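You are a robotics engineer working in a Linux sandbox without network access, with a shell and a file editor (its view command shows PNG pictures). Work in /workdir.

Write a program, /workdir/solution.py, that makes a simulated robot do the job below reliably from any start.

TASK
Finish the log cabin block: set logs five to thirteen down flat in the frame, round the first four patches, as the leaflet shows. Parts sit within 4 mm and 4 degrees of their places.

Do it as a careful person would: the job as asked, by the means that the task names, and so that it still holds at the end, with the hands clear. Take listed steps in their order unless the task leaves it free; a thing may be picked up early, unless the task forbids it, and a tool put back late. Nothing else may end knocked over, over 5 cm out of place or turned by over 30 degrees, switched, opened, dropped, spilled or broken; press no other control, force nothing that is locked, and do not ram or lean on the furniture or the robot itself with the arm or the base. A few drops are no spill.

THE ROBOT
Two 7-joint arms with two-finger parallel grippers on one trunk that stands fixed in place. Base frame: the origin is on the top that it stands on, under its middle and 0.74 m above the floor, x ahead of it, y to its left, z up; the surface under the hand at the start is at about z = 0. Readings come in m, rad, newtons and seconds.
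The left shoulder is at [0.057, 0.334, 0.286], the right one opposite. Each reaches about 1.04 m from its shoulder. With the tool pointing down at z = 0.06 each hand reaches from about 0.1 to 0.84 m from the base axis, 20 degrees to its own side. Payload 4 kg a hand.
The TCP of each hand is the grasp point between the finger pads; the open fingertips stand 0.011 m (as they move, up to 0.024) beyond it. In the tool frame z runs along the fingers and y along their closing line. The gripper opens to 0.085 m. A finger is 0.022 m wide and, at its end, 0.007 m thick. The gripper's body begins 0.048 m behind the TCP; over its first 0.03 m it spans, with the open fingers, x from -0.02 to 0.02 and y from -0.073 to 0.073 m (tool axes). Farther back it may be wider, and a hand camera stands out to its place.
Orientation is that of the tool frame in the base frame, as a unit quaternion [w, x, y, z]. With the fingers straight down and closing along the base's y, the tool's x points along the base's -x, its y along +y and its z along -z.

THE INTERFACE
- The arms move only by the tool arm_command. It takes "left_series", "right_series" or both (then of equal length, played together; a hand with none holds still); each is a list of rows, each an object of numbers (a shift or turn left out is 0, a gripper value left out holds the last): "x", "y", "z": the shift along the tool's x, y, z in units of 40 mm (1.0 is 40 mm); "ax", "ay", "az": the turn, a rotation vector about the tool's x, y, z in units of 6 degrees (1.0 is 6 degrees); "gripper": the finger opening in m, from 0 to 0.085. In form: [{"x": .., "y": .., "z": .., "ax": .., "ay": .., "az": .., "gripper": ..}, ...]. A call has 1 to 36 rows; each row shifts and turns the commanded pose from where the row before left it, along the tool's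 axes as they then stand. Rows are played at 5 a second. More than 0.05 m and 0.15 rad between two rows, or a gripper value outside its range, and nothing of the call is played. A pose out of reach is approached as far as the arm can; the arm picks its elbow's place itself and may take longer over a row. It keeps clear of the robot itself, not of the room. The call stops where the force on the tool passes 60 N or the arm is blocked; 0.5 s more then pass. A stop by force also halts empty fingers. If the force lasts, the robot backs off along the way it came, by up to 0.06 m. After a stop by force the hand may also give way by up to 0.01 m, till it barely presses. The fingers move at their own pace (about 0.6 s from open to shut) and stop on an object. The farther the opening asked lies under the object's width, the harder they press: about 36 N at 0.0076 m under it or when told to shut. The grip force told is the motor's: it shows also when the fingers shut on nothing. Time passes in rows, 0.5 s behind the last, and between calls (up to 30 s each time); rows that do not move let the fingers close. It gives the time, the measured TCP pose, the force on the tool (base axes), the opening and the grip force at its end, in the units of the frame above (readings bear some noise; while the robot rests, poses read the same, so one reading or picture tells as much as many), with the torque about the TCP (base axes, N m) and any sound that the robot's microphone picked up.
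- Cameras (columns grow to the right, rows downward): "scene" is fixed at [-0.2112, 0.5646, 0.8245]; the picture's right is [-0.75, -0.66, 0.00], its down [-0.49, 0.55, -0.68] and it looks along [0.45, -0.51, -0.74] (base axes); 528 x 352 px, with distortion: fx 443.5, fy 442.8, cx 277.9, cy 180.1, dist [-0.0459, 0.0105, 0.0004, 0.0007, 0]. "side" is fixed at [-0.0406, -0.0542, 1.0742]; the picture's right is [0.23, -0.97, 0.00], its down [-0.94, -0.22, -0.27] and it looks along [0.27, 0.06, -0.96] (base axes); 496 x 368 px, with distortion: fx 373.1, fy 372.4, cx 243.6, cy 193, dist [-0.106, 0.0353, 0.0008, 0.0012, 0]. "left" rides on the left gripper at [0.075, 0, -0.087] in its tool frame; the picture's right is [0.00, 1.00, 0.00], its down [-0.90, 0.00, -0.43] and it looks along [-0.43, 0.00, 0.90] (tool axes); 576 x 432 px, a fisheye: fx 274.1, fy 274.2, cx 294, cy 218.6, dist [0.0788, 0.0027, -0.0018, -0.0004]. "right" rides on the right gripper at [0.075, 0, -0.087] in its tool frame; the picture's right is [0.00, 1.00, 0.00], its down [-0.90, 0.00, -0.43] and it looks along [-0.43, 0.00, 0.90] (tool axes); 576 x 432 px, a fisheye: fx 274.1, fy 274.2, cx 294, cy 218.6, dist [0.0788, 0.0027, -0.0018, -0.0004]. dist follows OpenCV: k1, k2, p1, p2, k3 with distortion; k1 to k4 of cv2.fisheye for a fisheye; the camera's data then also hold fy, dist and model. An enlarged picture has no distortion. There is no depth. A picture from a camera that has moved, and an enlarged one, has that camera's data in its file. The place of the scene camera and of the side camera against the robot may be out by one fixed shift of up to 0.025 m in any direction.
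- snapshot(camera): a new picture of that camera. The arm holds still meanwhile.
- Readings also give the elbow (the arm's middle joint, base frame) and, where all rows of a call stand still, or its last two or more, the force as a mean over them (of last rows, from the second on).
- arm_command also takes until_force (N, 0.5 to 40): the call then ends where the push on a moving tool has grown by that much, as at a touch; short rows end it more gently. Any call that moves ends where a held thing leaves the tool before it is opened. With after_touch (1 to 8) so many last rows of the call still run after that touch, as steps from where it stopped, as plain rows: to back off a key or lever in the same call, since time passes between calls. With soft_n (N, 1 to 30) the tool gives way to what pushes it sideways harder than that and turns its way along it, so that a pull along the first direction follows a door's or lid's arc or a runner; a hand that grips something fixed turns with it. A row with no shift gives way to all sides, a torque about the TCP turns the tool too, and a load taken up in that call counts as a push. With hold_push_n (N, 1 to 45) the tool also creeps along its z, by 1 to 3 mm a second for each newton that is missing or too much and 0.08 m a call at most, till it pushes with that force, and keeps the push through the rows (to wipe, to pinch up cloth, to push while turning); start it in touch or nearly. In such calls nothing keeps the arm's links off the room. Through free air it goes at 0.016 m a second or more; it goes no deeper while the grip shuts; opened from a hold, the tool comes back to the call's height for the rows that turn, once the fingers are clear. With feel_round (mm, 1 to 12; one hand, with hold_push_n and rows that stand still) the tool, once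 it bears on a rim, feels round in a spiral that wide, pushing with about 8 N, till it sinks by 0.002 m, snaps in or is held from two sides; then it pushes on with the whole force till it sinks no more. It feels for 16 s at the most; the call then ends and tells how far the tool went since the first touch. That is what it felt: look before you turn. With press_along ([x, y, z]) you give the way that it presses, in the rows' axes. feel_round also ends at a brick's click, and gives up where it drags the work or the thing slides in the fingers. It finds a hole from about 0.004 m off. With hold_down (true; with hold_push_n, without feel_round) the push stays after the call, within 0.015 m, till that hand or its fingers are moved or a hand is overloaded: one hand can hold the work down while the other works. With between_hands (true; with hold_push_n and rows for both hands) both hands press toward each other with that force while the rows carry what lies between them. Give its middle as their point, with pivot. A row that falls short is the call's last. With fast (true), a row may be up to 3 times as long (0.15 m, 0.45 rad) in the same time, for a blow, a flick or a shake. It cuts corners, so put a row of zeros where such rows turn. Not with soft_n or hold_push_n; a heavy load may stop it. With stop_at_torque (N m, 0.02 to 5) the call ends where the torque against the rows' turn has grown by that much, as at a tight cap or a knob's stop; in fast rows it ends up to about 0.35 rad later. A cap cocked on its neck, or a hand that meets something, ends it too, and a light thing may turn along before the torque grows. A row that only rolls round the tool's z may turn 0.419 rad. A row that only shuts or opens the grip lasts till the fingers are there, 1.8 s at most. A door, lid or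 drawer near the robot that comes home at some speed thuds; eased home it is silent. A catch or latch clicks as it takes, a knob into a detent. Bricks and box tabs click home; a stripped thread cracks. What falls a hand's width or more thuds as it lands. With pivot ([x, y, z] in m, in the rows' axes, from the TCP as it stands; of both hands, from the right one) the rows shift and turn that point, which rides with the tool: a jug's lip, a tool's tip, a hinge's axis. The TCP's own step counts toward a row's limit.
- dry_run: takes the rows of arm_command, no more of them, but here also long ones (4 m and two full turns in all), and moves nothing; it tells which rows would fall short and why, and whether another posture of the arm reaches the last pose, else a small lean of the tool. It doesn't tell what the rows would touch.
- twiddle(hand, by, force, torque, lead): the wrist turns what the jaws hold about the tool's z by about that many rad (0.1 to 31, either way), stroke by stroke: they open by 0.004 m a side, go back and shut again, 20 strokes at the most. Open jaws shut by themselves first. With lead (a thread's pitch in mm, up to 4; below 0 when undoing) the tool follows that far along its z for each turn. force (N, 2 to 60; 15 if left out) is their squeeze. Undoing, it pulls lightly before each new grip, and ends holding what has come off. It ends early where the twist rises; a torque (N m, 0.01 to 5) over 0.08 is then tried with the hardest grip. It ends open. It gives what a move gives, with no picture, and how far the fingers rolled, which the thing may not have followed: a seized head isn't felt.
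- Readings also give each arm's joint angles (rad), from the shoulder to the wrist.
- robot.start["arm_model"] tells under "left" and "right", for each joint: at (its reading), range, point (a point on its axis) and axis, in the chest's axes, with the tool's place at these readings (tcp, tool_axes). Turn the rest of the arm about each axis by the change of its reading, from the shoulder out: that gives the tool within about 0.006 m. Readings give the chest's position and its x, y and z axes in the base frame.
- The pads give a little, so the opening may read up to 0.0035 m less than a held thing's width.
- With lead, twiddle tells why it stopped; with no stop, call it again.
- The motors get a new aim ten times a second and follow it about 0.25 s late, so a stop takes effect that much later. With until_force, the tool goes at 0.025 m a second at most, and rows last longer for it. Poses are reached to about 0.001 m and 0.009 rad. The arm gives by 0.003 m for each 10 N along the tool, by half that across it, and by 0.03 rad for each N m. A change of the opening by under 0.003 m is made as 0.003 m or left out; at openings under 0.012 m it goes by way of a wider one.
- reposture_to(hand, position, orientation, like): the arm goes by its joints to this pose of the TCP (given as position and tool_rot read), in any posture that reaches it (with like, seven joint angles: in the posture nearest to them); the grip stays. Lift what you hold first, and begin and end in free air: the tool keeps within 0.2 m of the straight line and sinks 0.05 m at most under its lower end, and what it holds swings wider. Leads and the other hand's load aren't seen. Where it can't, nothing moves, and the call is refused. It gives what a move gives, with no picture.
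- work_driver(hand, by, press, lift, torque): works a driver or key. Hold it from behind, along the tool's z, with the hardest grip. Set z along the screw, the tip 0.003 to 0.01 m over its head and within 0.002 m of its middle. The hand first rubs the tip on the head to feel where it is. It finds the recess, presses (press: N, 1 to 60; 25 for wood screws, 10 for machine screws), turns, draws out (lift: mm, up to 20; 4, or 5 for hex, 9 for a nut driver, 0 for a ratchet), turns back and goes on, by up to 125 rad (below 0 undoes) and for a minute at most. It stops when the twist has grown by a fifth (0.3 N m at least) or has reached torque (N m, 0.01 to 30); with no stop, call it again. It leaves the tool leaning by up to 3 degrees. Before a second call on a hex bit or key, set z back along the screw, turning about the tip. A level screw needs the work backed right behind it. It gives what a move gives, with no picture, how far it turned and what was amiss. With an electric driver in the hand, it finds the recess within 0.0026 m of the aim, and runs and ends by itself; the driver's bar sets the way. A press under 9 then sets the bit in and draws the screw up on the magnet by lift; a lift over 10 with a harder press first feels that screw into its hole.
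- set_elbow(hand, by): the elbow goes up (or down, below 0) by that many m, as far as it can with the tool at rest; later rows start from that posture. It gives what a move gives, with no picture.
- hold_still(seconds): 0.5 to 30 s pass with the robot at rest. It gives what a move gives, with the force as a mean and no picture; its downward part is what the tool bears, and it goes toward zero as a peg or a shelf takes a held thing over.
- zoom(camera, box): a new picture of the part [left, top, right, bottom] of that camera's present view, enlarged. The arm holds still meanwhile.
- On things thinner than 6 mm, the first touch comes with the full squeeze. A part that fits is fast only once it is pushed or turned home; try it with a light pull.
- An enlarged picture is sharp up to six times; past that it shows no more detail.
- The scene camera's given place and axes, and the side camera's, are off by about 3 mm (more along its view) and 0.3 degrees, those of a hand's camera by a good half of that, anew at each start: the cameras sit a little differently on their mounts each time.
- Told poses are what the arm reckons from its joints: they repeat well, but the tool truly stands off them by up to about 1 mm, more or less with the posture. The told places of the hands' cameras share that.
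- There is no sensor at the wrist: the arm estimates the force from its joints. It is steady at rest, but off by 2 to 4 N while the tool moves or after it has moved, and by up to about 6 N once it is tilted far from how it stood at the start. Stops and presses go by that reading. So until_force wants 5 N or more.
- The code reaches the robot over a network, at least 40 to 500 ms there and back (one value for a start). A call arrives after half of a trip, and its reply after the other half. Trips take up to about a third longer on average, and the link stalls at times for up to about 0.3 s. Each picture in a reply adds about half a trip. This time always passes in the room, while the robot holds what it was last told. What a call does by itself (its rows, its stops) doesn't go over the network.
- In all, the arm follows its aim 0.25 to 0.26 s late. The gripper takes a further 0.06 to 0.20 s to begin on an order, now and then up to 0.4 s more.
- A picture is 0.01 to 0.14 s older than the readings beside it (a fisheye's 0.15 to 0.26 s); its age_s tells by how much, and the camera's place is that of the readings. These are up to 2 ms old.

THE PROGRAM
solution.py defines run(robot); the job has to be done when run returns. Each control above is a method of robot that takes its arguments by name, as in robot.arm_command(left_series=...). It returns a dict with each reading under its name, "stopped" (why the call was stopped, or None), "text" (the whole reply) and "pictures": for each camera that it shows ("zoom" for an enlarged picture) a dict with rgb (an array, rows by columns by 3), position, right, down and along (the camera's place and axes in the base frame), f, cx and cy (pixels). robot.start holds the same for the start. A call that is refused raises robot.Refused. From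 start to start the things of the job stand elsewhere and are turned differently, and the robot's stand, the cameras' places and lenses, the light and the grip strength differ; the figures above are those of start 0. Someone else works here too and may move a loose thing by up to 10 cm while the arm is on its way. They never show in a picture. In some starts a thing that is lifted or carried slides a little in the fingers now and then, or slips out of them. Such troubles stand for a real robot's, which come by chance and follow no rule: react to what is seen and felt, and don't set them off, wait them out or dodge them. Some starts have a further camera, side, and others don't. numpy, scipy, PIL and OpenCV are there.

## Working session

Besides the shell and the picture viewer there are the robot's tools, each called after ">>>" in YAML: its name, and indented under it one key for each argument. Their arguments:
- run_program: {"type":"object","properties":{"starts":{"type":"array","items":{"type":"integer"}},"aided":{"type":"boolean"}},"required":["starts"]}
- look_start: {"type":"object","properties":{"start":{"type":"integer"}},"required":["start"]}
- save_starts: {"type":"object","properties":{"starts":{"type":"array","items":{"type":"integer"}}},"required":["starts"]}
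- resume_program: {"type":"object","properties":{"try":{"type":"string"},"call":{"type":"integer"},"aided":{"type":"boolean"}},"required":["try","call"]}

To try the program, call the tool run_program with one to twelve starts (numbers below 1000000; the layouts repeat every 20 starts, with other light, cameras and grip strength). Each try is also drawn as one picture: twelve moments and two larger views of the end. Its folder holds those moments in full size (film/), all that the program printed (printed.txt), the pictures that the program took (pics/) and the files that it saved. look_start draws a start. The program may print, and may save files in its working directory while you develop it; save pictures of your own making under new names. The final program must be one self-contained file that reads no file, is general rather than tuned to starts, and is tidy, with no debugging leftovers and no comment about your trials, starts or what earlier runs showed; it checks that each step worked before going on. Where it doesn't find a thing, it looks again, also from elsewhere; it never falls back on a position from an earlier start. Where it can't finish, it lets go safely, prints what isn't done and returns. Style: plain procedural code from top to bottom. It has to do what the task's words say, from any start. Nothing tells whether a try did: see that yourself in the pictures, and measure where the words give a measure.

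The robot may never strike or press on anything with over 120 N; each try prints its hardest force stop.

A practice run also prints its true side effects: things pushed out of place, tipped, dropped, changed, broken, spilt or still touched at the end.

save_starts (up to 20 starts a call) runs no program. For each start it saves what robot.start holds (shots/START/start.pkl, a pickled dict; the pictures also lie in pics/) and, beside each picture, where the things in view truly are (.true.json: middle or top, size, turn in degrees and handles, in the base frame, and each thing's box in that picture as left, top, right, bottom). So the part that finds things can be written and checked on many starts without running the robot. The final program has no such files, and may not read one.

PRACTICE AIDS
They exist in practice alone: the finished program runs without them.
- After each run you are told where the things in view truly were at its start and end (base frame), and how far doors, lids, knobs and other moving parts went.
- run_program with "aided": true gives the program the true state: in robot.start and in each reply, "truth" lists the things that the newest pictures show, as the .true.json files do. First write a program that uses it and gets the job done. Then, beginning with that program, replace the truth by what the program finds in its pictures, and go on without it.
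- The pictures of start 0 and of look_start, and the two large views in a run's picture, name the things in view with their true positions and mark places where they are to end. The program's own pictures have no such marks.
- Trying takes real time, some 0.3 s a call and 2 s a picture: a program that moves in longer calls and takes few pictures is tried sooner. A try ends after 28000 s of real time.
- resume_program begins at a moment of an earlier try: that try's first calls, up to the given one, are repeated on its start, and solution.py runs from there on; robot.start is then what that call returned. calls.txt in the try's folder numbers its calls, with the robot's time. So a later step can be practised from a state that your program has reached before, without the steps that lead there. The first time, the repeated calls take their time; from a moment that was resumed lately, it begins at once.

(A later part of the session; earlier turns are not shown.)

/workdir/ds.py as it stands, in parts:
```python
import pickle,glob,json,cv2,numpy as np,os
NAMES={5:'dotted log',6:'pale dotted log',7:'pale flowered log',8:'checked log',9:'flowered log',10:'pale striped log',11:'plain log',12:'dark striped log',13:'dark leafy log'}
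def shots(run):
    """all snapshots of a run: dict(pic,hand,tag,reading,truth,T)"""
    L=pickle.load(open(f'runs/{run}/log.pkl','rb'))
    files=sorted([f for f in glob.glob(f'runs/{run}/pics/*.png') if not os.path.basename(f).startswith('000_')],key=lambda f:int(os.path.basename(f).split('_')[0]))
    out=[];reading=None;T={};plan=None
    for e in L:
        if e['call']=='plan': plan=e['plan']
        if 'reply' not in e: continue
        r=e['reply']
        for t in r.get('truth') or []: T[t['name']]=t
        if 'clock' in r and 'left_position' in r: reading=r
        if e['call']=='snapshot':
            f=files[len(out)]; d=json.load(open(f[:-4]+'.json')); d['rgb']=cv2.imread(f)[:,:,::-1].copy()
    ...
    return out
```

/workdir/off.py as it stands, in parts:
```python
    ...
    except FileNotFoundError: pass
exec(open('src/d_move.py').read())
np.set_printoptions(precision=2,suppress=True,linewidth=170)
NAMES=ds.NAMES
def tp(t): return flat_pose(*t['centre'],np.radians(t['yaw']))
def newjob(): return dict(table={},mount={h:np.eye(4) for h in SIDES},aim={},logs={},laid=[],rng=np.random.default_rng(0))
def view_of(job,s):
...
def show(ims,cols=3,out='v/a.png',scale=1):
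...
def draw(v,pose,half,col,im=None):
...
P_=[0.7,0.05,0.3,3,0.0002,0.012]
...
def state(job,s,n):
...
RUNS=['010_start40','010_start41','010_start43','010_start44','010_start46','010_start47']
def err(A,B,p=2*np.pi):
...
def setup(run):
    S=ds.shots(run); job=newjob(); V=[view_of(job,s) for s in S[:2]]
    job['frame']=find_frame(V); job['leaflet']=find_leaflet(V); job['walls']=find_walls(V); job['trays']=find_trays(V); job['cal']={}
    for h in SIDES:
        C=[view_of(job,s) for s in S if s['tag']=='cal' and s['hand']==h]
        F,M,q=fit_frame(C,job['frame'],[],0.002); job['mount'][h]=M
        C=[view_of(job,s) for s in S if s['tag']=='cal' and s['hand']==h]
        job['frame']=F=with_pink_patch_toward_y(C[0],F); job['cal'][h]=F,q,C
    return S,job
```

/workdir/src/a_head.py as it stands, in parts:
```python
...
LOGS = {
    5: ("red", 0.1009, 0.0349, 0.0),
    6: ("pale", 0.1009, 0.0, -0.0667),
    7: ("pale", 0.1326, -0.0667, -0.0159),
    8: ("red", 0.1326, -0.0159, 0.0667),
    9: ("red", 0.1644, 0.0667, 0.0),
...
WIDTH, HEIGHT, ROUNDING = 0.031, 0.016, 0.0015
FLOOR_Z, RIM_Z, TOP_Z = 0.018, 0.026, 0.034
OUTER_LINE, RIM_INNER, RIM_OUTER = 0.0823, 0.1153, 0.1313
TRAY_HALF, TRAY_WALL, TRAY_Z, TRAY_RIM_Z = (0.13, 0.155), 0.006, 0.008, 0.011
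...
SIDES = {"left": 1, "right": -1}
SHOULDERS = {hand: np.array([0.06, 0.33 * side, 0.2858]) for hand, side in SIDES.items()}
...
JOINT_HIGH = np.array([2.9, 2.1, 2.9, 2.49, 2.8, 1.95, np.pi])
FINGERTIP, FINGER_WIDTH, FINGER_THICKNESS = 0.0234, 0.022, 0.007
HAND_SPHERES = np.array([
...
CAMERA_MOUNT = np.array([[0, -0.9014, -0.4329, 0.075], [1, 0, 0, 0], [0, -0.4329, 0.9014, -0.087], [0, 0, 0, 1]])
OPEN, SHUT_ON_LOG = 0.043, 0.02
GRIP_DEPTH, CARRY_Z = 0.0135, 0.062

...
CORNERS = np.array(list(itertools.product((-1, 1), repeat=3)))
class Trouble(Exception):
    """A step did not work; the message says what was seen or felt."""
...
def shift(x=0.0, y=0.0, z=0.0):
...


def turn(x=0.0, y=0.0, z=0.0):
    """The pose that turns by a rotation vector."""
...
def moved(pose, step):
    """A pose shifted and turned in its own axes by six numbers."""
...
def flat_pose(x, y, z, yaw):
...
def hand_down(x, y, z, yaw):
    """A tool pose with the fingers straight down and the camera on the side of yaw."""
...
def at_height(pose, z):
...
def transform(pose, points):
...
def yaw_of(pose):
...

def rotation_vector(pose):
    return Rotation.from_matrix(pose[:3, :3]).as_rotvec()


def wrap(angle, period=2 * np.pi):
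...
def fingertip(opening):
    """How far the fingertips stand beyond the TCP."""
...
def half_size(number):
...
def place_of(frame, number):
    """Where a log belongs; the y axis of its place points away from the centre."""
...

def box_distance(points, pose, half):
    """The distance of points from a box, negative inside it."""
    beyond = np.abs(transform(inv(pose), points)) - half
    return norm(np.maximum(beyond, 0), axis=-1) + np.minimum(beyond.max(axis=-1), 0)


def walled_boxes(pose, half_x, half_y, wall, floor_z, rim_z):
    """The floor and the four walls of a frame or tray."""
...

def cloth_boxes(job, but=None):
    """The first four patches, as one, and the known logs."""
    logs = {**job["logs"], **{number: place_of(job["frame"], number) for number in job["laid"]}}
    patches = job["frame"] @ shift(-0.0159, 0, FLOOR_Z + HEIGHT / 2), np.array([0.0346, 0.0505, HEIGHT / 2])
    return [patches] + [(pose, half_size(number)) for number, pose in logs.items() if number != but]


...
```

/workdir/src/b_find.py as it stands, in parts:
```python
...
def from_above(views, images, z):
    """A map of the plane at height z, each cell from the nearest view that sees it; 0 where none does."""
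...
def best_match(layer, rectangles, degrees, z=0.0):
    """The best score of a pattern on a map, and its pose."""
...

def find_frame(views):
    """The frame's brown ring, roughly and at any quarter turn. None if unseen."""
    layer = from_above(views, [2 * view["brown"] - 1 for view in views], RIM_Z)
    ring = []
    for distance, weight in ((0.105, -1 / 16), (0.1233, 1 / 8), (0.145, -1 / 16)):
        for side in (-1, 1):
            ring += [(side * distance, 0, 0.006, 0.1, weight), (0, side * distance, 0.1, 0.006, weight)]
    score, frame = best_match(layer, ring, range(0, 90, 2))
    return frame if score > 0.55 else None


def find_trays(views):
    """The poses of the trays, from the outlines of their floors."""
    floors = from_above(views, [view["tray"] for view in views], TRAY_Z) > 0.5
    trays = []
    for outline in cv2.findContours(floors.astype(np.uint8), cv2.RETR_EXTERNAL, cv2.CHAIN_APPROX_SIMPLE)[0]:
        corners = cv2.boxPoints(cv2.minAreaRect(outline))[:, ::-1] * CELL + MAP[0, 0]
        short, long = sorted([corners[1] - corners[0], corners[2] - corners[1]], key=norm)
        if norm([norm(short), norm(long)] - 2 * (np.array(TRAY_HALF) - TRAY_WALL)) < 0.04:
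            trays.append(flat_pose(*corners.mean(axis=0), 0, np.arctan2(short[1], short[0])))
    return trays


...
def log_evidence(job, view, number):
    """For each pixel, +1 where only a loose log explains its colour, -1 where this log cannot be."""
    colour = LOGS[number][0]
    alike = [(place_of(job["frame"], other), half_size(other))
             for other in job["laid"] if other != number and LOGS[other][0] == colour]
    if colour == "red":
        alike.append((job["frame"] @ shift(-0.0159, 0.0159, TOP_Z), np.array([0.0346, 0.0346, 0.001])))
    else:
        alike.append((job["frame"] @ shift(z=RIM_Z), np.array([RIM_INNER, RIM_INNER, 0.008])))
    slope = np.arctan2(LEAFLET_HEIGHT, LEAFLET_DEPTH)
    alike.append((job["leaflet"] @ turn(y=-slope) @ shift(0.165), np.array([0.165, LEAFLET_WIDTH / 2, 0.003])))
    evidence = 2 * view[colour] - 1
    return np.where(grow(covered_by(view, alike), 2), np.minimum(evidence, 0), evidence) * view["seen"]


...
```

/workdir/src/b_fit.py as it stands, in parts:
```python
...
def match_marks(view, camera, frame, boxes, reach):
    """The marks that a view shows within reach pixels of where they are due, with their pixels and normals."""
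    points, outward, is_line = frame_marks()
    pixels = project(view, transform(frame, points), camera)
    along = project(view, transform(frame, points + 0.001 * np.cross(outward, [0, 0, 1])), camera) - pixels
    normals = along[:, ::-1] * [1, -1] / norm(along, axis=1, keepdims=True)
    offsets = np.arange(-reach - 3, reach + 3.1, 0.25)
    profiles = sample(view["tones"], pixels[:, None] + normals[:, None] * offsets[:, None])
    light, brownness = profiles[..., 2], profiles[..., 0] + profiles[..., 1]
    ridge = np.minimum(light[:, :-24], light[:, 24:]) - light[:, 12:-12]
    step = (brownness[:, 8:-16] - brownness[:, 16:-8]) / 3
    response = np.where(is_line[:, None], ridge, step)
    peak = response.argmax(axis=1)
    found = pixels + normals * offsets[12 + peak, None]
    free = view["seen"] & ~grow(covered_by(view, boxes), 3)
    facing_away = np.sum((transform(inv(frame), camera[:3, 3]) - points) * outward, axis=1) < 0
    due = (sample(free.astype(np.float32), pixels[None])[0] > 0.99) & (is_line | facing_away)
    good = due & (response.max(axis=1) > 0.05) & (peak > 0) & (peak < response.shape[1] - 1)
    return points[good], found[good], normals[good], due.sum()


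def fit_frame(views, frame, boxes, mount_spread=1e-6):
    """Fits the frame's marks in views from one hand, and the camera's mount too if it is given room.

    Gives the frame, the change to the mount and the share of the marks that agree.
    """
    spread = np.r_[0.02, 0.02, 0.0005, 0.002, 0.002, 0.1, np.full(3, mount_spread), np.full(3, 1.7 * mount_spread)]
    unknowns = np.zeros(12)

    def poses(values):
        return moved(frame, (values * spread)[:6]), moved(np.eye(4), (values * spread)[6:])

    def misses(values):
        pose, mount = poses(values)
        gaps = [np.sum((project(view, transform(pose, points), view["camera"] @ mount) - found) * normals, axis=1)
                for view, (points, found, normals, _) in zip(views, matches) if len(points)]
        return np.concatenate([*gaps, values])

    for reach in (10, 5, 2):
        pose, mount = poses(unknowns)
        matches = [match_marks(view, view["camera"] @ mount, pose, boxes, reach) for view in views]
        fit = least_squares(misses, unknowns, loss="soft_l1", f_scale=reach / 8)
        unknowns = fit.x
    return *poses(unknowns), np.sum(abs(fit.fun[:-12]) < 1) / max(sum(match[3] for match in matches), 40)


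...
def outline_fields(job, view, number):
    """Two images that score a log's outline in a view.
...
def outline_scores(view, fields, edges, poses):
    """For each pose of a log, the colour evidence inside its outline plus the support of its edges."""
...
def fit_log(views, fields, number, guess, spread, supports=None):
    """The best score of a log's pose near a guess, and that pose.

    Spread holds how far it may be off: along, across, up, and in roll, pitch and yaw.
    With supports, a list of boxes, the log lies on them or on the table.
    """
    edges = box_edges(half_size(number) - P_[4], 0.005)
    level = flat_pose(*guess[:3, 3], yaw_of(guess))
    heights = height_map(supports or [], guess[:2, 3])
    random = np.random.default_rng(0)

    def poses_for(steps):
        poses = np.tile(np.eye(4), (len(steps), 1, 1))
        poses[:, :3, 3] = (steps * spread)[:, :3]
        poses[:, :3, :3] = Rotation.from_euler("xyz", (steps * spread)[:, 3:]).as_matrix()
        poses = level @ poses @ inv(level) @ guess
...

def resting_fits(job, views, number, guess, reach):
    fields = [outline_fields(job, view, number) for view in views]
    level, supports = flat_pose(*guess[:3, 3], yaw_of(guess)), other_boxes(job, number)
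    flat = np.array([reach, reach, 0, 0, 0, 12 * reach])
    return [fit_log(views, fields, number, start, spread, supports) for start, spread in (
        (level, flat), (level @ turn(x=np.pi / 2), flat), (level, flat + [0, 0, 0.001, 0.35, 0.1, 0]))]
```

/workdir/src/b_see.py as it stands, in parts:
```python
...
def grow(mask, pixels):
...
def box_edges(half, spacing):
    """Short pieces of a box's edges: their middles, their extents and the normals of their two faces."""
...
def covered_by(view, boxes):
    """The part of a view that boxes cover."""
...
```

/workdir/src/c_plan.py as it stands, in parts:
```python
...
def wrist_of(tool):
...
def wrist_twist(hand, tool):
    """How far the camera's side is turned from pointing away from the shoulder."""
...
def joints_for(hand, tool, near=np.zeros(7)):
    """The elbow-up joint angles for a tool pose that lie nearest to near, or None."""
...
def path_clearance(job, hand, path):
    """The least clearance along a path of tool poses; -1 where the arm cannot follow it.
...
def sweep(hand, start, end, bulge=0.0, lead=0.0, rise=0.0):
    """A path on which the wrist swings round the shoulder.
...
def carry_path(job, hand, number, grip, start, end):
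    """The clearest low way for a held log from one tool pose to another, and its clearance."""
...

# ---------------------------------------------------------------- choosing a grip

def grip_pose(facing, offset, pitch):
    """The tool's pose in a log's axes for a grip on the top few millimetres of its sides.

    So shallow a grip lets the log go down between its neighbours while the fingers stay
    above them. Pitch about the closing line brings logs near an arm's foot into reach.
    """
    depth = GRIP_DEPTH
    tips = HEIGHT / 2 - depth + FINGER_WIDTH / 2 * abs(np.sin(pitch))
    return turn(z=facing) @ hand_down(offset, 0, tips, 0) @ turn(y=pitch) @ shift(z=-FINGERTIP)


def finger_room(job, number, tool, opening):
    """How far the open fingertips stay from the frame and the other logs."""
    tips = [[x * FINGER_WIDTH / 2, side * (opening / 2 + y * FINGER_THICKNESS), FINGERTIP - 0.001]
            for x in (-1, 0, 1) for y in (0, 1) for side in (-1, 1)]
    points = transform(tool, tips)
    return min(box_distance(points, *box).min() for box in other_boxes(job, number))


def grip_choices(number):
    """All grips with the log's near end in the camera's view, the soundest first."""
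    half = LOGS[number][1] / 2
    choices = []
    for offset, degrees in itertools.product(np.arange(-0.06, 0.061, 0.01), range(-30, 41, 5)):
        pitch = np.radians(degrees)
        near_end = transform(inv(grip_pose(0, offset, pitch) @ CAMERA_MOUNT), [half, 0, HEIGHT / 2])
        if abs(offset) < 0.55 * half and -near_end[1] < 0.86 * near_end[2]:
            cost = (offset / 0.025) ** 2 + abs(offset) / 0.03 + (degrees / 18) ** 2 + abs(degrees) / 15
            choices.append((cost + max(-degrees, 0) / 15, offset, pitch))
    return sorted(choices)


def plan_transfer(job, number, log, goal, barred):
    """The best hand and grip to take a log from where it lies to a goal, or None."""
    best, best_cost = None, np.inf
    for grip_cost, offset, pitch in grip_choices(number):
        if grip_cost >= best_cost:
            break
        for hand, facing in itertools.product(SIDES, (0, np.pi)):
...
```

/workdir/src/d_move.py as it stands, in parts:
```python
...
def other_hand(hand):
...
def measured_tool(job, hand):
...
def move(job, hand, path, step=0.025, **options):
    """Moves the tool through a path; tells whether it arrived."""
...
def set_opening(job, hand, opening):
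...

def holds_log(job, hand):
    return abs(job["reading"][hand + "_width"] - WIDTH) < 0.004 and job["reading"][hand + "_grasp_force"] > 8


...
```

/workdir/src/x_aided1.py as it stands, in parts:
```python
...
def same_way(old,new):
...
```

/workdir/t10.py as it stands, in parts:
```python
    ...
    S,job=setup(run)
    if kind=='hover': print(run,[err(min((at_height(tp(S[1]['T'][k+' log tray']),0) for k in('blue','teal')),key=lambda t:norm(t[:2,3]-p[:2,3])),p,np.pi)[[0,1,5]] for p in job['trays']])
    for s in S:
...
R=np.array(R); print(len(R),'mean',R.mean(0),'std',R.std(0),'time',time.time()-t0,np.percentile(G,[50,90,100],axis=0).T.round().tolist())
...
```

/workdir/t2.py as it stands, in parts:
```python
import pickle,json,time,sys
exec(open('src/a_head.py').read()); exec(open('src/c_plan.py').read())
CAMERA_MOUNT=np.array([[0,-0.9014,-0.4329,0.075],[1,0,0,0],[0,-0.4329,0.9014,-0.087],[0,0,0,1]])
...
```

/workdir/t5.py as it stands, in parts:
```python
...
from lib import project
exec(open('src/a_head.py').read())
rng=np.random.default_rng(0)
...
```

View /workdir/v/a.png

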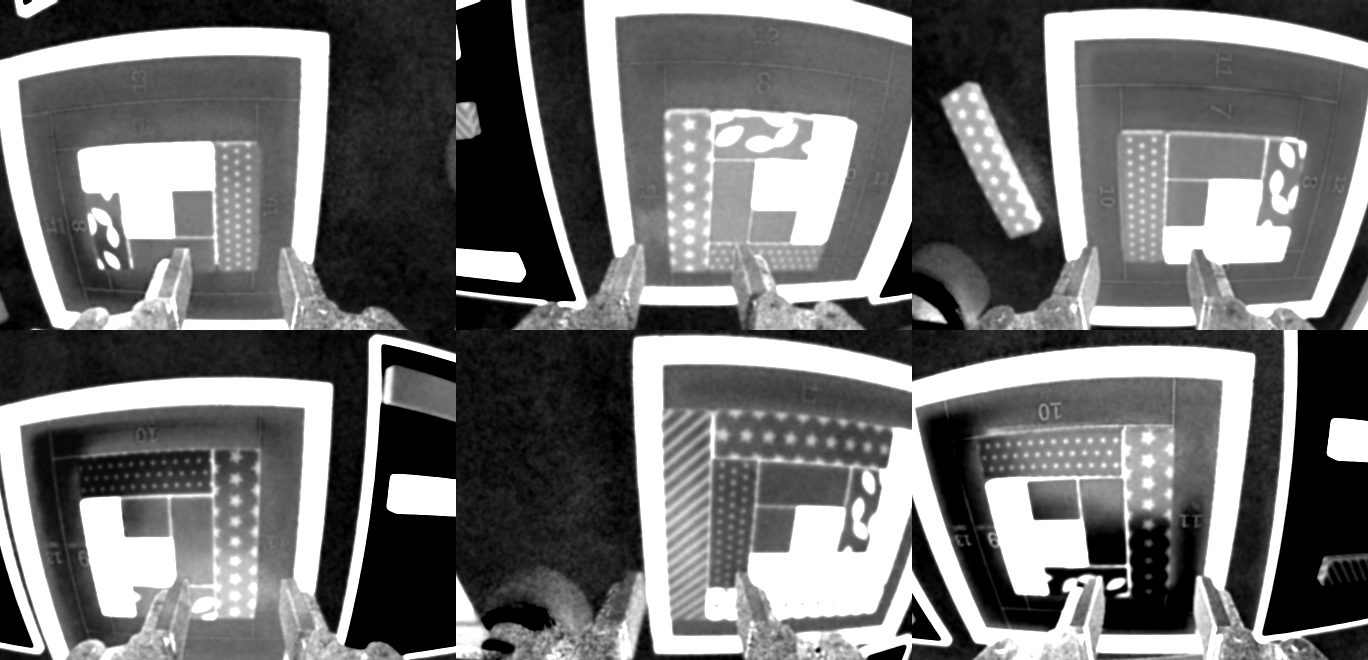

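```bash
cd /workdir && python3 - <<'E'
s=open('src/b_find.py').read()
s=s.replace('''    return np.where(grow(covered_by(view, alike), 2), np.minimum(evidence, 0), evidence) * view["seen"]''','''    evidence = np.where(covered_by(view, cloth_boxes(job, but=number)), np.maximum(evidence, 0), evidence)
    return np.where(grow(covered_by(view, alike), 1), np.minimum(evidence, 0), evidence) * view["seen"]''')
open('src/b_find.py','w').write(s)
s=open('t10.py').read()
s=s.replace("S[1]['T'][k+","S[-1]['T'][k+")
open('t10.py','w').write(s)
E
cat > t11.py <<'E'
exec(open('off.py').read())
rng=np.random.default_rng(1); R={}; FR={}; ims=[]
for run in RUNS:
    S,job=setup(run)
    for s in S:
        kind=s['tag'].split()[-1]
        if kind not in('lifted','over','entry'): continue
        n=int(s['tag'].split()[0]); t=s['T'][NAMES[n]]; h=s['hand']
        if s['reading'][h+'_width']<0.028: continue
        state(job,s,n); v=view_of(job,s); P=tp(t)
        g=job['aim'][h]@inv(s['plan']['grip'])
        if kind!='lifted':
            F,_,q=fit_frame([v],moved(job['frame'],[.001,-.001,0,0,0,.005]),cloth_boxes(job,n)+[(g,half_size(n)+.003)]); e=err(job['cal'][h][0],F)
            if norm(e[:2])<10: FR.setdefault(kind,[]).append(np.r_[e,q])
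            if q<.7 or norm(e[:2])>1.2: print(run,s['tag'],'frame',e,round(q,2))
        sc,Q=fit_log([v],[outline_fields(job,v,n)],n,g,np.array([.003,.0005,.002,.005,.03,.005])); 
        if (inv(g)@P)[0,0]<0: P=P@turn(z=np.pi)
        if (inv(s['plan']['grip'])[0,0])<0: P=P@turn(z=np.pi); Q=Q@turn(z=np.pi); g=g@turn(z=np.pi)
        e=err(P,Q); R.setdefault((kind,LOGS[n][0]),[]).append(e)
        if (abs(e)>[1.3,1.3,2,6,2,1]).any() or t['tilt']>1: print(run,s['tag'],e,round(sc),'tilt',t['tilt'],'prior',err(P,g)[[0,2]]); ims.append(draw(v,Q,half_size(n),(0,255,255)))
for k,r in R.items(): print(k,len(r),np.mean(r,0),np.std(r,0))
for k,r in FR.items(): print(k,len(r),np.mean(r,0),np.std(r,0),np.min(r,0)[-1])
if ims: show(ims[:6])
E
(python3 t10.py hover 0.008| tail -15 >o1) & (python3 t11.py | tail -34 >o2); wait; cat o1 o2
```

```text
010_start43 9 hover [ 0.19  0.33 -8.    0.    0.    0.15] 6892 [-3169.   435.] [-0.05 -0.02 -2.95 -4.25  2.06  0.18]
010_start43 11 hover [ 0.29  0.5  -8.    0.    0.   -0.37] 11047 [-4978.  1202.] [-1.01  0.04  1.88 -6.3  -2.73 -0.43]
010_start43 12 hover [0.22 0.09 0.   0.   0.   0.08] 11294 [-5405.   267.] [ 1.91  0.88  5.03  9.32  1.58 -0.05]
010_start43 13 hover [ 0.87  0.39 -8.    0.    0.    0.39] 11809 [-5337.   745.] [ 0.34 -0.24 -1.84 -6.6   1.28  0.43]
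010_start44 [array([-1. , -0.5, -0. ]), array([ 0.5, -2. , -0. ])]
010_start46 [array([-3. , -1.5, -0. ])]
010_start46 5 hover [ 0.52 -0.65  0.    0.    0.   -0.95] 6644 [-3222.   273.] [ 0.89  0.23  3.94 11.29 -1.35 -0.65]
010_start46 6 hover [-1.04  0.23 -8.    0.    0.   -0.44] 5742 [-2565.   676.] [-0.12  1.   -1.54  9.25  3.7  -0.78]
010_start46 9 hover [-0.14 -0.22 -8.    0.    0.    0.12] 6481 [-2860.   393.] [-0.34 -0.59 -3.08 -4.69  1.99  0.16]
010_start46 10 hover [-0.51 -0.23  0.    0.    0.   -0.1 ] 10768 [-5305.   282.] [-0.55 -0.23  4.21 -0.31  2.72 -0.17]
010_start46 11 hover [-0.56  0.15 -8.    0.    0.   -0.29] 11516 [-5186.  1299.] [ 0.83 -0.17  2.05 -6.8   2.74 -0.02]
010_start46 13 hover [ 0.67 -0.09 -8.    0.    0.    0.44] 12296 [-5533.   784.] [ 0.5  -0.71 -2.08 -6.48  1.07  0.45]
010_start46 13 hover [ 0.96  0.38 -8.    0.    0.    0.56] 12263 [-5411.   781.] [ 0.77  0.96 -1.89  8.39  1.3   0.49]
010_start47 [array([-2., -0., -0.]), array([ 2.52, -0.96,  1.  ])]
61 mean [-0.02  0.01 -1.91  0.    0.   -0.01] std [0.83 0.41 3.5  0.   0.   0.34] time 0.9075360298156738 [[-4184.0, -3004.0, -2565.0], [108.0, 745.0, 1299.0]]
010_start44 9 entry [-1.42 -0.81 -0.17  0.01 -0.09 -0.49] 13817 tilt 0 prior [ 0.49 -0.36]
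010_start44 11 over frame [ 1.47  2.11  7.5   0.   -0.01 -0.02] 0.89
010_start44 11 entry frame [ 1.18  1.85  5.84 -0.   -0.    0.05] 0.9
010_start44 11 entry [-0.5  -1.44 -0.96 -0.01  0.68  0.12] 3100 tilt 0 prior [ 0.6 -0.1]
010_start44 12 over [-1.97  0.54 -0.07  0.01  0.29 -0.1 ] 21474 tilt 0 prior [-1.14  1.04]
010_start44 12 entry frame [-0.62  0.12 -0.    0.   -0.   -0.07] 0.55
010_start44 12 entry [-1.56 -0.06 -0.72  0.06  0.2   0.02] 22349 tilt 0 prior [-0.44  0.14]
010_start44 13 lifted [-0.08 -0.84 -2.9  -0.25 -0.62 -0.45] 26365 tilt 0 prior [-0.03  0.32]
010_start44 13 entry [-0.82 -0.88 -2.29 -0.07 -0.35 -0.27] 23949 tilt 0 prior [-0.36  0.06]
010_start46 5 over [-0.37 -0.62 -2.16 -0.07  2.78 -0.14] 12725 tilt 3 prior [0.43 3.64]
010_start46 5 entry [ 0.12 -0.31 -0.83  0.02  1.6  -0.19] 13382 tilt 3 prior [0.67 4.04]
010_start46 7 over [-5.65  0.48  0.44  0.08  0.46  0.19] 1148 tilt 0 prior [0.12 0.09]
010_start46 7 entry [-2.21 -0.67 -0.84  0.14  0.73 -0.19] 597 tilt 0 prior [-0.54 -0.21]
010_start46 9 over [ 0.46  0.22 -3.07  0.24  0.12 -0.18] 13089 tilt 0 prior [ 0.78 -0.8 ]
010_start46 9 entry frame [-2.73 -2.64  5.78  0.    0.03 -0.11] 0.62
010_start46 9 entry [ 0.52  0.07 -2.41  0.18  0.1  -0.26] 14397 tilt 0 prior [ 0.33 -0.8 ]
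010_start46 10 entry frame [0.74 0.17 0.18 0.01 0.02 0.25] 0.62
010_start46 11 entry frame [ 1.32  2.13  5.37 -0.   -0.   -0.03] 0.72
010_start46 12 entry [ 0.02 -0.89 -2.2   0.1  -0.34  0.32] 24223 tilt 0 prior [0.76 0.13]
010_start46 13 lifted [ 0.06  0.89 -2.85 -0.09 -0.6   0.44] 26938 tilt 0 prior [ 0.36 -0.07]
010_start46 13 over [-0.54 -0.39 -2.09  0.17 -0.85  0.19] 22580 tilt 0 prior [-0.07 -0.1 ]
010_start47 9 over [-0.32 -0.53 -2.72 -0.01  0.12 -0.25] 13428 tilt 0 prior [-0.55  0.6 ]
010_start47 9 entry frame [-0.05 -0.62  0.3  -0.22  0.02 -0.35] 0.64
010_start47 9 entry [-0.3  -0.31 -2.07  0.03  0.33 -0.21] 14481 tilt 0 prior [-0.58  0.  ]
010_start47 12 entry frame [ 0.9  -0.11 -0.09  0.01  0.01  0.07] 0.65
010_start47 13 over [ 0.61 -0.41 -2.3   0.18  0.2  -0.26] 22939 tilt 0 prior [ 0.36 -0.16]
('lifted', 'red') 31 [-0.28 -0.14 -1.28 -0.   -0.26 -0.01] [0.53 0.47 1.12 0.12 0.57 0.23]
('over', 'red') 28 [-0.32 -0.33 -1.95  0.01  0.31 -0.03] [0.67 0.58 0.79 0.13 0.95 0.19]
('entry', 'red') 28 [-0.45 -0.25 -1.42  0.03 -0.09 -0.05] [0.94 0.6  2.1  0.11 0.78 0.21]
('lifted', 'pale') 24 [-0.04 -0.34 -0.62  0.03 -0.15  0.03] [0.58 0.45 0.49 0.15 0.34 0.22]
('over', 'pale') 24 [-0.58 -0.22 -1.17  0.03  0.5   0.05] [1.17 0.53 1.03 0.13 1.06 0.23]
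('entry', 'pale') 24 [-0.54 -0.15 -0.85  0.01  0.46  0.06] [0.61 0.61 1.24 0.13 1.04 0.24]
over 52 [ 0.1   0.01  0.18 -0.02  0.01  0.01  0.95] [0.39 0.43 1.07 0.15 0.08 0.09 0.07] 0.75
entry 52 [ 0.05 -0.06  0.36 -0.    0.01 -0.01  0.89] [0.59 0.61 1.33 0.05 0.08 0.09 0.12] 0.55
```

```bash
cd /workdir && python3 - <<'E'
s=open('src/b_fit.py').read()
s=s.replace('''        return np.concatenate([*gaps, values])''','''        gaps = np.concatenate([[], *gaps])
        return np.r_[gaps / (1 + (8 * gaps / reach) ** 2) ** 0.4, 2 * values]''')
s=s.replace('''        fit = least_squares(misses, unknowns, loss="soft_l1", f_scale=reach / 8)
        unknowns = fit.x
    return *poses(unknowns), np.sum(abs(fit.fun[:-12]) < 1) / max(sum(match[3] for match in matches), 40)''','''        fit = least_squares(misses, unknowns, max_nfev=20)
        unknowns = fit.x
    return *poses(unknowns), np.sum(abs(fit.fun[:-12]) < 0.32) / max(sum(match[3] for match in matches), 40)''')
open('src/b_fit.py','w').write(s)
E
cat > t12.py <<'E'
exec(open('off.py').read())
rng=np.random.default_rng(1); FR={}; ims=[]
for run in RUNS:
    S,job=setup(run)
    if len(job['trays'])<2:
        V=[view_of(job,s) for s in S[:2]]; ims.append(np.dstack([from_above(V,[v[k] for v in V],TRAY_Z) for k in('orange','table','tray')])*255)
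    for s in S:
        kind=s['tag'].split()[-1]
        if kind not in('over','laid','survey') or s['tag']=='survey': continue
        n=int(s['tag'].split()[0]); h=s['hand']
        state(job,s,n); v=view_of(job,s); P=tp(s['T'][NAMES[n]])
        g=moved(job['frame'],rng.normal(size=6)*[.0012,.0012,0,0,0,.005])
        F,_,q=fit_frame([v],g,cloth_boxes(job,n)+[(P,half_size(n)+.003)]); e=err(job['cal'][h][0],F)
        if norm(e[:2])<10: FR.setdefault(kind,[]).append(np.r_[e,q])
        if q<.65 or 10>norm(e[:2])>1.3: print(run,s['tag'],'frame',e,round(q,2))
for k,r in FR.items(): print(k,len(r),np.mean(r,0),np.std(r,0),np.min(r,0)[-1])
if ims: show([i.astype(np.uint8) for i in ims],cols=2)
E
python3 t12.py | tail -20
```

```text
010_start44 9 survey frame [ 1.36  1.36  0.08 -0.    0.   -0.02] 1.0
010_start44 10 survey frame [ 2.14  0.87  0.08 -0.    0.    0.19] 1.0
010_start46 5 survey frame [-1.31 -0.9   0.18  0.    0.01 -0.12] 0.7
010_start46 7 survey frame [-1.82 -1.1   0.18  0.    0.01 -0.43] 0.74
010_start46 8 survey frame [-1.67 -1.07  0.18  0.    0.01 -0.15] 0.76
010_start46 8 survey frame [-2.12 -0.91  0.18  0.    0.01 -0.35] 0.8
010_start46 9 survey frame [-1.64 -0.58  0.18  0.    0.01 -0.05] 0.98
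010_start46 10 survey frame [-2.25 -1.02  0.18  0.    0.01 -0.26] 1.0
010_start46 11 survey frame [ 2.94  1.8  -0.   -0.   -0.   -0.77] 0.3
010_start46 13 survey frame [-1.53  0.79 -0.    0.   -0.   -0.11] 0.18
010_start47 5 survey frame [-2.95  0.26  0.07  0.    0.01 -0.06] 0.88
010_start47 6 survey frame [-2.76  0.68  0.07  0.    0.01  0.01] 0.85
010_start47 8 survey frame [-4.52  0.13  0.08  0.    0.01 -0.28] 0.88
010_start47 9 survey frame [-4.17  0.26  0.08  0.    0.01 -0.06] 1.0
010_start47 10 survey frame [-4.62  0.06  0.08  0.    0.01 -0.32] 0.99
010_start47 11 survey frame [ 1.82 -0.44 -0.    0.   -0.    0.24] 1.0
010_start47 12 survey frame [-1.52 -0.72 -0.    0.   -0.    0.29] 1.0
over 52 [ 0.05 -0.05  0.02  0.    0.    0.01  0.93] [0.38 0.4  0.1  0.   0.   0.11 0.09] 0.66
laid 52 [ 0.04 -0.08  0.    0.    0.    0.02  0.97] [0.3  0.32 0.1  0.   0.01 0.06 0.05] 0.693069306930693
survey 61 [0.04 0.1  0.01 0.   0.   0.01 0.9 ] [2.95 0.61 0.08 0.   0.   0.22 0.15] 0.175
```

View /workdir/v/a.png

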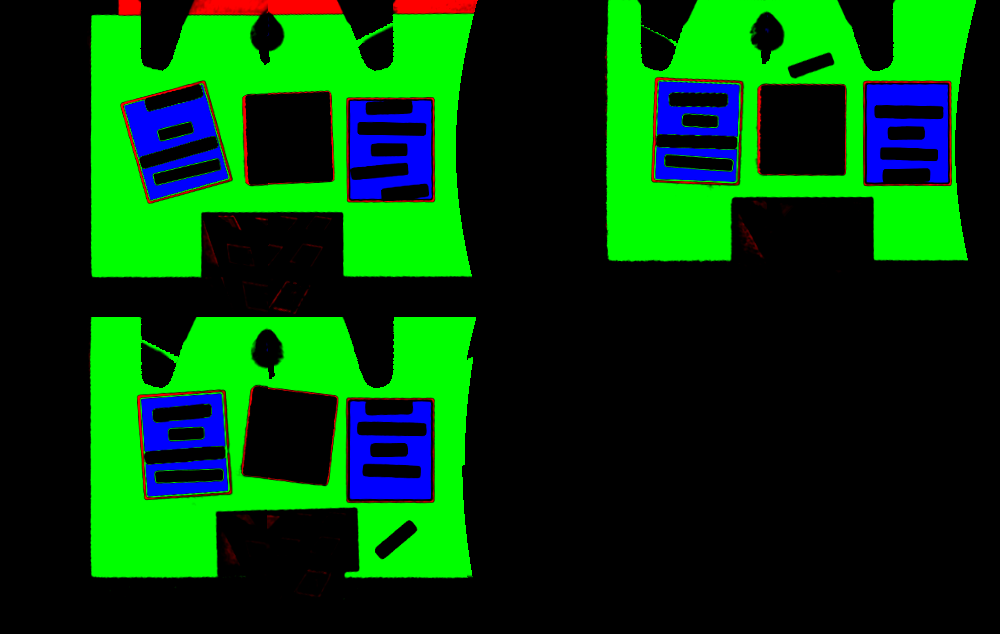

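```bash
cd /workdir && python3 - <<'E'
s=open('src/b_find.py').read()
s=s.replace('''    floors = from_above(views, [view["tray"] for view in views], TRAY_Z) > 0.5
''','''    floors = from_above(views, [view["tray"] for view in views], TRAY_Z) > 0.5
    floors = ~grow(~grow(floors, 9), 9)
''')
a=s.index('def find_frame'); b=s.index('def find_trays')
s=s[:a]+'''def find_frame(views, like):
    """How well the best brown ring fits (1 at most), and its rough pose at the quarter turn nearest to like."""
    layer = from_above(views, [2 * view["brown"] - 1 for view in views], RIM_Z)
    ring = []
    for distance, weight in ((0.105, -1 / 16), (0.1233, 1 / 8), (0.145, -1 / 16)):
        for side in (-1, 1):
            ring += [(side * distance, 0, 0.006, 0.1, weight), (0, side * distance, 0.1, 0.006, weight)]
    return best_match(layer, ring, np.degrees(yaw_of(like)) + np.arange(-44, 45, 2))


'''+s[b:]
s=s.replace('''    alike = [(place_of(job["frame"], other), half_size(other))
             for other in job["laid"] if other != number and LOGS[other][0] == colour]
''','''    alike = [(pose, half_size(other)) for other, pose in known_logs(job, number).items() if LOGS[other][0] == colour]
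''').replace("cloth_boxes(job, but=number)","cloth_boxes(job, number)")
open('src/b_find.py','w').write(s)

s=open('src/a_head.py').read()
a=s.index('def cloth_boxes')
s=s[:a]+'''def known_logs(job, but):
    logs = {**job["logs"], **{number: place_of(job["frame"], number) for number in job["laid"]}}
    return {number: pose for number, pose in logs.items() if number != but}


def cloth_boxes(job, but):
    """The first four patches, as one, and all known logs but one."""
    patches = job["frame"] @ shift(-0.0159, 0, FLOOR_Z + HEIGHT / 2), np.array([0.0346, 0.0505, HEIGHT / 2])
    return [patches] + [(pose, half_size(number)) for number, pose in known_logs(job, but).items()]


def other_boxes(job, number):
    """All that a log may lie on or against, apart from the table."""
    boxes = walled_boxes(job["frame"], RIM_OUTER, RIM_OUTER, RIM_OUTER - RIM_INNER, FLOOR_Z, RIM_Z)
    for tray in job["trays"]:
        boxes += walled_boxes(tray, *TRAY_HALF, TRAY_WALL, TRAY_Z, TRAY_RIM_Z)
    return boxes + cloth_boxes(job, number)
'''
s=s.replace('''def rotation_vector(''','''def roll_of(pose):
    return np.arctan2(pose[2, 1], pose[2, 2])


def levelled(pose):
    return flat_pose(*pose[:3, 3], yaw_of(pose))


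def rotation_vector(''')
s=s.replace('''def box_distance(''','''def same_way(log, like):
    """A log's pose, turned end for end and over where that brings its axes nearer to another's."""
    turned = [log @ np.diag([x, y, x * y, 1]) for x in (1, -1) for y in (1, -1)]
    return max(turned, key=lambda pose: np.trace(inv(like) @ pose))


def mismatch(a, b, half):
    """How far a box's corners move at most from one pose to another."""
    return norm(transform(a, CORNERS * half) - transform(b, CORNERS * half), axis=1).max()


def box_distance(''')
s=s.replace("OPEN, SHUT_ON_LOG = 0.043, 0.02\nGRIP_DEPTH, CARRY_Z = 0.0135, 0.062","WIDE_OPEN, CARRY_Z = 0.085, 0.062")
s=s.replace("FINGERTIP, FINGER_WIDTH, FINGER_THICKNESS = 0.0234, 0.022, 0.007","FINGER_WIDTH, FINGER_THICKNESS = 0.022, 0.007")
open('src/a_head.py','w').write(s)

s=open('src/b_fit.py').read()
s=s.replace("return points[good], found[good], normals[good], due.sum()","return points[good], found[good], normals[good], points[due]")
s=s.replace('''    return *poses(unknowns), np.sum(abs(fit.fun[:-12]) < 0.32) / max(sum(match[3] for match in matches), 40)''','''    agree = np.vstack([match[0] for match in matches])[abs(fit.fun[:-12]) < 0.32]
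    due = np.vstack([match[3] for match in matches])
    counts = [np.bincount(abs(points[:, :2]).argmax(axis=1), minlength=2) for points in (agree, due)]
    return *poses(unknowns), min(counts[0] / np.maximum(counts[1], 12))''')
s=s.replace("and the share of the marks that agree.","and the share of marks that agree (the lesser of x and y).")
s=s.replace("for reach in (10, 5, 2):","for reach in (14, 7, 3, 2):")
s=s.replace("level = flat_pose(*guess[:3, 3], yaw_of(guess))","level = levelled(guess)")
a=s.index('def resting_fits')
s=s[:a]+'''def log_shows(job, views, number, pose):
    """How well the views bear a log's pose out: the share of its colour inside, and the support of its edges."""
    inside = [view[LOGS[number][0]][covered_by(view, [(pose, half_size(number) * [1, 1, 0.01] - [0.002, 0.002, 0])]) & view["seen"]] for view in views]
    edges = box_edges(half_size(number) - P_[4], 0.005)
    support = length = 0
    for view in views:
        flow, tensor = outline_fields(job, view, number)
        support += outline_scores(view, (0 * flow, tensor), edges, pose[None])[0]
        length -= outline_scores(view, (0 * flow, tensor * np.float32([0, 0, 0, 1])), edges, pose[None])[0]
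    return np.concatenate([[0], *inside]).mean(), support / max(length, 100)


def resting_fits(job, views, number, guess, reach):
    fields = [outline_fields(job, view, number) for view in views]
    level, supports = levelled(guess), other_boxes(job, number)
    flat = np.array([reach, reach, 0, 0, 0, 12 * reach])
    return [fit_log(views, fields, number, start, spread, supports) for start, spread in (
        (level, flat), (level @ turn(x=np.pi / 2), flat), (level, flat + [0, 0, 0.001, 0.35, 0.1, 0]))]


def resting_pose(job, views, number, guess, reach):
    """The pose of a log that lies within about reach of a guess: flat, on its side or leaning. None if unseen."""
    fits = resting_fits(job, views, number, guess, reach)
    pose = fits[np.argmax(np.array([score for score, _ in fits]) - [0, 100, 400])][1]
    colour, support = log_shows(job, views, number, pose)
    return same_way(pose, levelled(guess)) if colour > 0.55 and support > 0.1 else None
'''
open('src/b_fit.py','w').write(s)

s=open('src/c_plan.py').read()
a=s.index('# ---------------------------------------------------------------- choosing a grip')
s=s[:a]+'''# ---------------------------------------------------------------- choosing a grip

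def on_side(log):
    return abs(log[2, 1]) > abs(log[2, 2])


def fingertip_points(tool, opening):
    return transform(tool, [[x * FINGER_WIDTH / 2, side * (opening / 2 + y * FINGER_THICKNESS), fingertip(opening)]
                            for x in (-1, 0, 1) for y in (0, 1) for side in (-1, 1)])


def finger_room(job, number, tool, opening):
    """How far the open fingertips stay from the table and from all things but one log."""
    points = fingertip_points(tool, opening)
    return min(points[:, 2].min(), *(box_distance(points, *box).min() for box in other_boxes(job, number)))


def grip_choices(number, log):
    """All grips across a log with its near end in the camera's view, the soundest first.

    A grip is the tool's pose in the log's axes. A deep one holds best; pitch about the
    closing line brings logs near an arm's foot into reach.
    """
    half = half_size(number)[0]
    width, height = (HEIGHT, WIDTH) if on_side(log) else (WIDTH, HEIGHT)
    upright = turn(x=-np.pi / 2 * np.sign(roll_of(log)) * on_side(log))
    choices = []
    for offset, degrees, depth in itertools.product(np.arange(-0.08, 0.081, 0.01), range(-30, 41, 5), (0.0125, 0.0065)):
        pitch = np.radians(degrees)
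        tips = height / 2 - depth + FINGER_WIDTH / 2 * abs(np.sin(pitch))
        grip = hand_down(offset, 0, tips, 0) @ turn(y=pitch) @ shift(z=-fingertip(width))
        near_end = transform(inv(grip @ CAMERA_MOUNT), [half, 0, height / 2])
        if abs(offset) < 0.7 * half and -near_end[1] < 0.86 * near_end[2] and (depth > 0.01 or abs(degrees) <= 15):
            cost = (offset / 0.025) ** 2 + abs(offset) / 0.03 + (degrees / 18) ** 2 + abs(degrees) / 15
            cost += max(-degrees, 0) / 15 + 6 * (depth < 0.01)
            choices += [(cost, upright @ turn(z=facing) @ grip) for facing in (0, np.pi)]
    return sorted(choices, key=lambda choice: choice[0])


def taking_pose(log, grip):
    """The tool's pose to take a log. It leans sideways only so far; the jaws right the log by the rest."""
    roll = wrap(roll_of(log), np.pi / 2)
    return log @ turn(x=np.clip(roll, -0.35, 0.35) - roll) @ grip


def lifted_pose(log):
    """A log's pose at carrying height, level on the face that it lies on."""
    return at_height(levelled(log), CARRY_Z) @ turn(x=roll_of(log) - wrap(roll_of(log), np.pi / 2))


def plan_transfer(job, number, goal):
    """The best hand, grip and opening to take a log to a goal, or None if no hand can get there.

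    Its "fingers" is the room that they have beside the log; with none, the log has to be freed first.
    """
    log = job["logs"][number]
    width = HEIGHT if on_side(log) else WIDTH
    best, best_cost = None, np.inf
    for grip_cost, grip in grip_choices(number, log):
        if grip_cost >= best_cost:
            break
        take, lifted = taking_pose(log, grip), lifted_pose(log) @ grip
        fingers, opening = max((min(finger_room(job, number, take, width + gap), 0.003) - loss, width + gap)
                               for gap, loss in ((0.012, 0), (0.006, 0.001)))
        grip_cost += 1500 * (0.003 - fingers) if fingers > 0 else 30
        for hand in SIDES:
            if grip_cost >= best_cost or any(hand == used and norm(take - tool) < 0.012 for used, tool in job["barred"]):
                continue
            take_room = path_clearance(job, hand, [take, lifted, shift(z=0.09) @ take])
            for end_for_end in (np.eye(4), turn(z=np.pi)) if take_room > 0.004 else ():
                put = goal @ end_for_end @ grip
                over = shift(z=CARRY_Z - goal[2, 3]) @ put
                room = min(take_room, path_clearance(job, hand, [put, shift(z=0.04) @ over]))
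                reach = max(norm(wrist_of(tool) - SHOULDERS[hand]) for tool in (take, over))
                twist = abs(wrist_twist(hand, over) - wrist_twist(hand, take))
                cost = grip_cost + 12 * max(reach - 0.55, 0) + 0.2 * twist ** 2
                if room < 0.004 or cost >= best_cost:
                    continue
                room = min(room, carry_path(job, hand, number, grip, lifted, over)[1])
                cost += 150 * max(0.025 - room, 0)
                if room >= 0.004 and cost < best_cost:
                    best_cost = cost
                    best = dict(hand=hand, grip=grip, width=width, opening=opening, fingers=fingers,
                                end_for_end=end_for_end)
    return best
'''
open('src/c_plan.py','w').write(s)

s=open('src/d_move.py').read()
a=s.index('def holds_log')
s=s[:a]+'''def holds(job, hand, width):
    return abs(job["reading"][hand + "_width"] - width) < 0.004 and job["reading"][hand + "_grasp_force"] > 8


def reposture(job, hand, tool, may_split=True):
    """Goes by the joints into the elbow-up posture at a tool pose; tells whether it arrived."""
    x, y, z, w = Rotation.from_matrix(tool[:3, :3]).as_quat()
    like = np.clip(joints_for(hand, tool), -3.04, 3.04)
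    try:
        job["reading"] = job["robot"].reposture_to(
            hand=hand, position=tool[:3, 3].tolist(), orientation=[w, x, y, z], like=like.tolist())
    except job["robot"].Refused:
        halfway = at_height(sweep(hand, job["aim"][hand], tool)[6], 0.34)
        return (may_split and path_clearance(job, hand, [halfway]) > 0
                and reposture(job, hand, halfway, False) and reposture(job, hand, tool, False))
    arrived = not job["reading"]["stopped"] and norm(measured_tool(job, hand)[:3, 3] - tool[:3, 3]) < 0.004
    job["aim"][hand] = tool if arrived else measured_tool(job, hand)
    return arrived


def poses_above(job, hand, tool):
    """The clear poses straight above a tool pose, the highest first."""
    column = [at_height(tool, z) for z in (0.3, 0.25, 0.2, 0.16, 0.13) if z > tool[2, 3]] + [tool]
    return [pose for index, pose in enumerate(column) if path_clearance(job, hand, column[index:]) > 0]


def rise(job, hand):
    """Lifts the hand straight up out of the things on the table."""
    tool = job["aim"][hand]
    if tool[2, 3] < 0.24 and job["leaflet"] is not None:
        goal = [*poses_above(job, hand, tool), at_height(tool, max(tool[2, 3], 0.15))][0]
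        move(job, hand, [goal], step=0.035)


def park(job, hand):
    """Takes the hand high over its own half of the table, from where its camera sees all of it."""
    side = SIDES[hand]
    tool = hand_down(0.34, 0.3 * side, 0.5, side * np.pi / 2)
    if norm(job["aim"][hand] - tool) > 0.01:
        rise(job, hand)
        if not reposture(job, hand, tool):
            raise Trouble(f"the {hand} hand did not get back up")
        set_opening(job, hand, WIDE_OPEN)


def go_to(job, hand, tool):
    """Brings the empty hand to a tool pose above the things on the table; tells whether it arrived."""
    park(job, other_hand(hand))
    start = job["aim"][hand]
    near = norm(start[:3, 3] - tool[:3, 3]) < 0.12 and norm(rotation_vector(inv(start) @ tool)) < 0.6
    if near and path_clearance(job, hand, sweep(hand, start, tool)) > 0:
        return move(job, hand, [at_height(start, max(start[2, 3], tool[2, 3])), tool])
    rise(job, hand)
    for above in poses_above(job, hand, tool):
        if reposture(job, hand, above):
            return above is tool or move(job, hand, [tool], step=0.035)
    return False
'''
open('src/d_move.py','w').write(s)
s=open('off.py').read()
s=s.replace("job['frame']=find_frame(V);","job['frame']=find_frame(V,np.eye(4))[1];").replace("rng=np.random.default_rng(0))","barred=[])")
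open('off.py','w').write(s)
E
cat > t13.py <<'E'
exec(open('off.py').read())
rng=np.random.default_rng(1); Q={}
for run in RUNS[::int(sys.argv[1])]:
    S,job=setup(run); print(len(job['trays']),[round(job['cal'][h][1],2) for h in SIDES],end=' ')
    for s in S:
        kind=s['tag'].split()[-1]
        if kind not in('over','laid','hover'): continue
        n=int(s['tag'].split()[0]); h=s['hand']
        state(job,s,n); v=view_of(job,s); P=tp(s['T'][NAMES[n]]); col=LOGS[n][0]
        if kind=='over':
            for d in(0.003,0.012,0.032):
                F,_,q=fit_frame([v],moved(job['frame'],[d,0,0,0,0,0]),cloth_boxes(job,n)+[(P,half_size(n)+.003)]); e=norm(err(job['frame'],F)[:2])
                Q.setdefault(('frame',e<1.8),[]).append([q,q])
            continue
        f=[outline_fields(job,v,n)]
        sc,A=fit_log([v],f,n,P,np.array([.001,.001,0,0,0,.01]),other_boxes(job,n)); Q.setdefault((kind,col,'true'),[]).append(log_shows(job,[v],n,A))
        sc,A=fit_log([v],f,n,moved(P,[.02,.02,0,0,0,.3]),np.array([.001,.001,0,0,0,.01]),other_boxes(job,n)); Q.setdefault((kind,col,'false'),[]).append(log_shows(job,[v],n,A))
print()
for k,r in sorted(Q.items(),key=str): print(k,len(r),np.percentile(r,[0,10,50,90,100],axis=0).T.round(2).tolist())
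E
python3 t13.py 1
```

```text
2 [np.float64(1.0), np.float64(1.0)] 2 [np.float64(0.98), np.float64(0.96)] 2 [np.float64(1.0), np.float64(0.95)] 2 [np.float64(0.96), np.float64(1.0)] 2 [np.float64(0.98), np.float64(0.97)] 2 [np.float64(0.99), np.float64(1.0)] 
('frame', np.False_) 87 [[0.0, 0.0, 0.13, 0.74, 0.86], [0.0, 0.0, 0.13, 0.74, 0.86]]
('frame', np.True_) 69 [[0.25, 0.56, 0.97, 1.0, 1.0], [0.25, 0.56, 0.97, 1.0, 1.0]]
('hover', 'pale', 'false') 25 [[0.41, 0.44, 0.57, 0.67, 0.68], [-0.56, -0.49, -0.39, -0.32, -0.28]]
('hover', 'pale', 'true') 25 [[1.0, 1.0, 1.0, 1.0, 1.0], [1.1, 1.27, 1.43, 1.52, 1.54]]
('hover', 'red', 'false') 36 [[0.34, 0.36, 0.46, 0.64, 0.67], [-0.38, -0.34, -0.27, -0.2, -0.14]]
('hover', 'red', 'true') 36 [[0.88, 0.9, 1.0, 1.0, 1.0], [0.6, 0.75, 0.94, 1.15, 1.27]]
('laid', 'pale', 'false') 24 [[0.41, 0.65, 0.79, 0.98, 1.0], [-0.58, -0.53, -0.4, -0.35, -0.32]]
('laid', 'pale', 'true') 24 [[0.95, 0.98, 1.0, 1.0, 1.0], [0.57, 0.77, 1.03, 1.29, 1.37]]
('laid', 'red', 'false') 28 [[0.35, 0.45, 0.66, 0.86, 0.88], [-0.36, -0.31, -0.26, -0.14, -0.07]]
('laid', 'red', 'true') 28 [[0.88, 0.89, 1.0, 1.0, 1.0], [0.23, 0.39, 0.76, 0.91, 1.1]]
```

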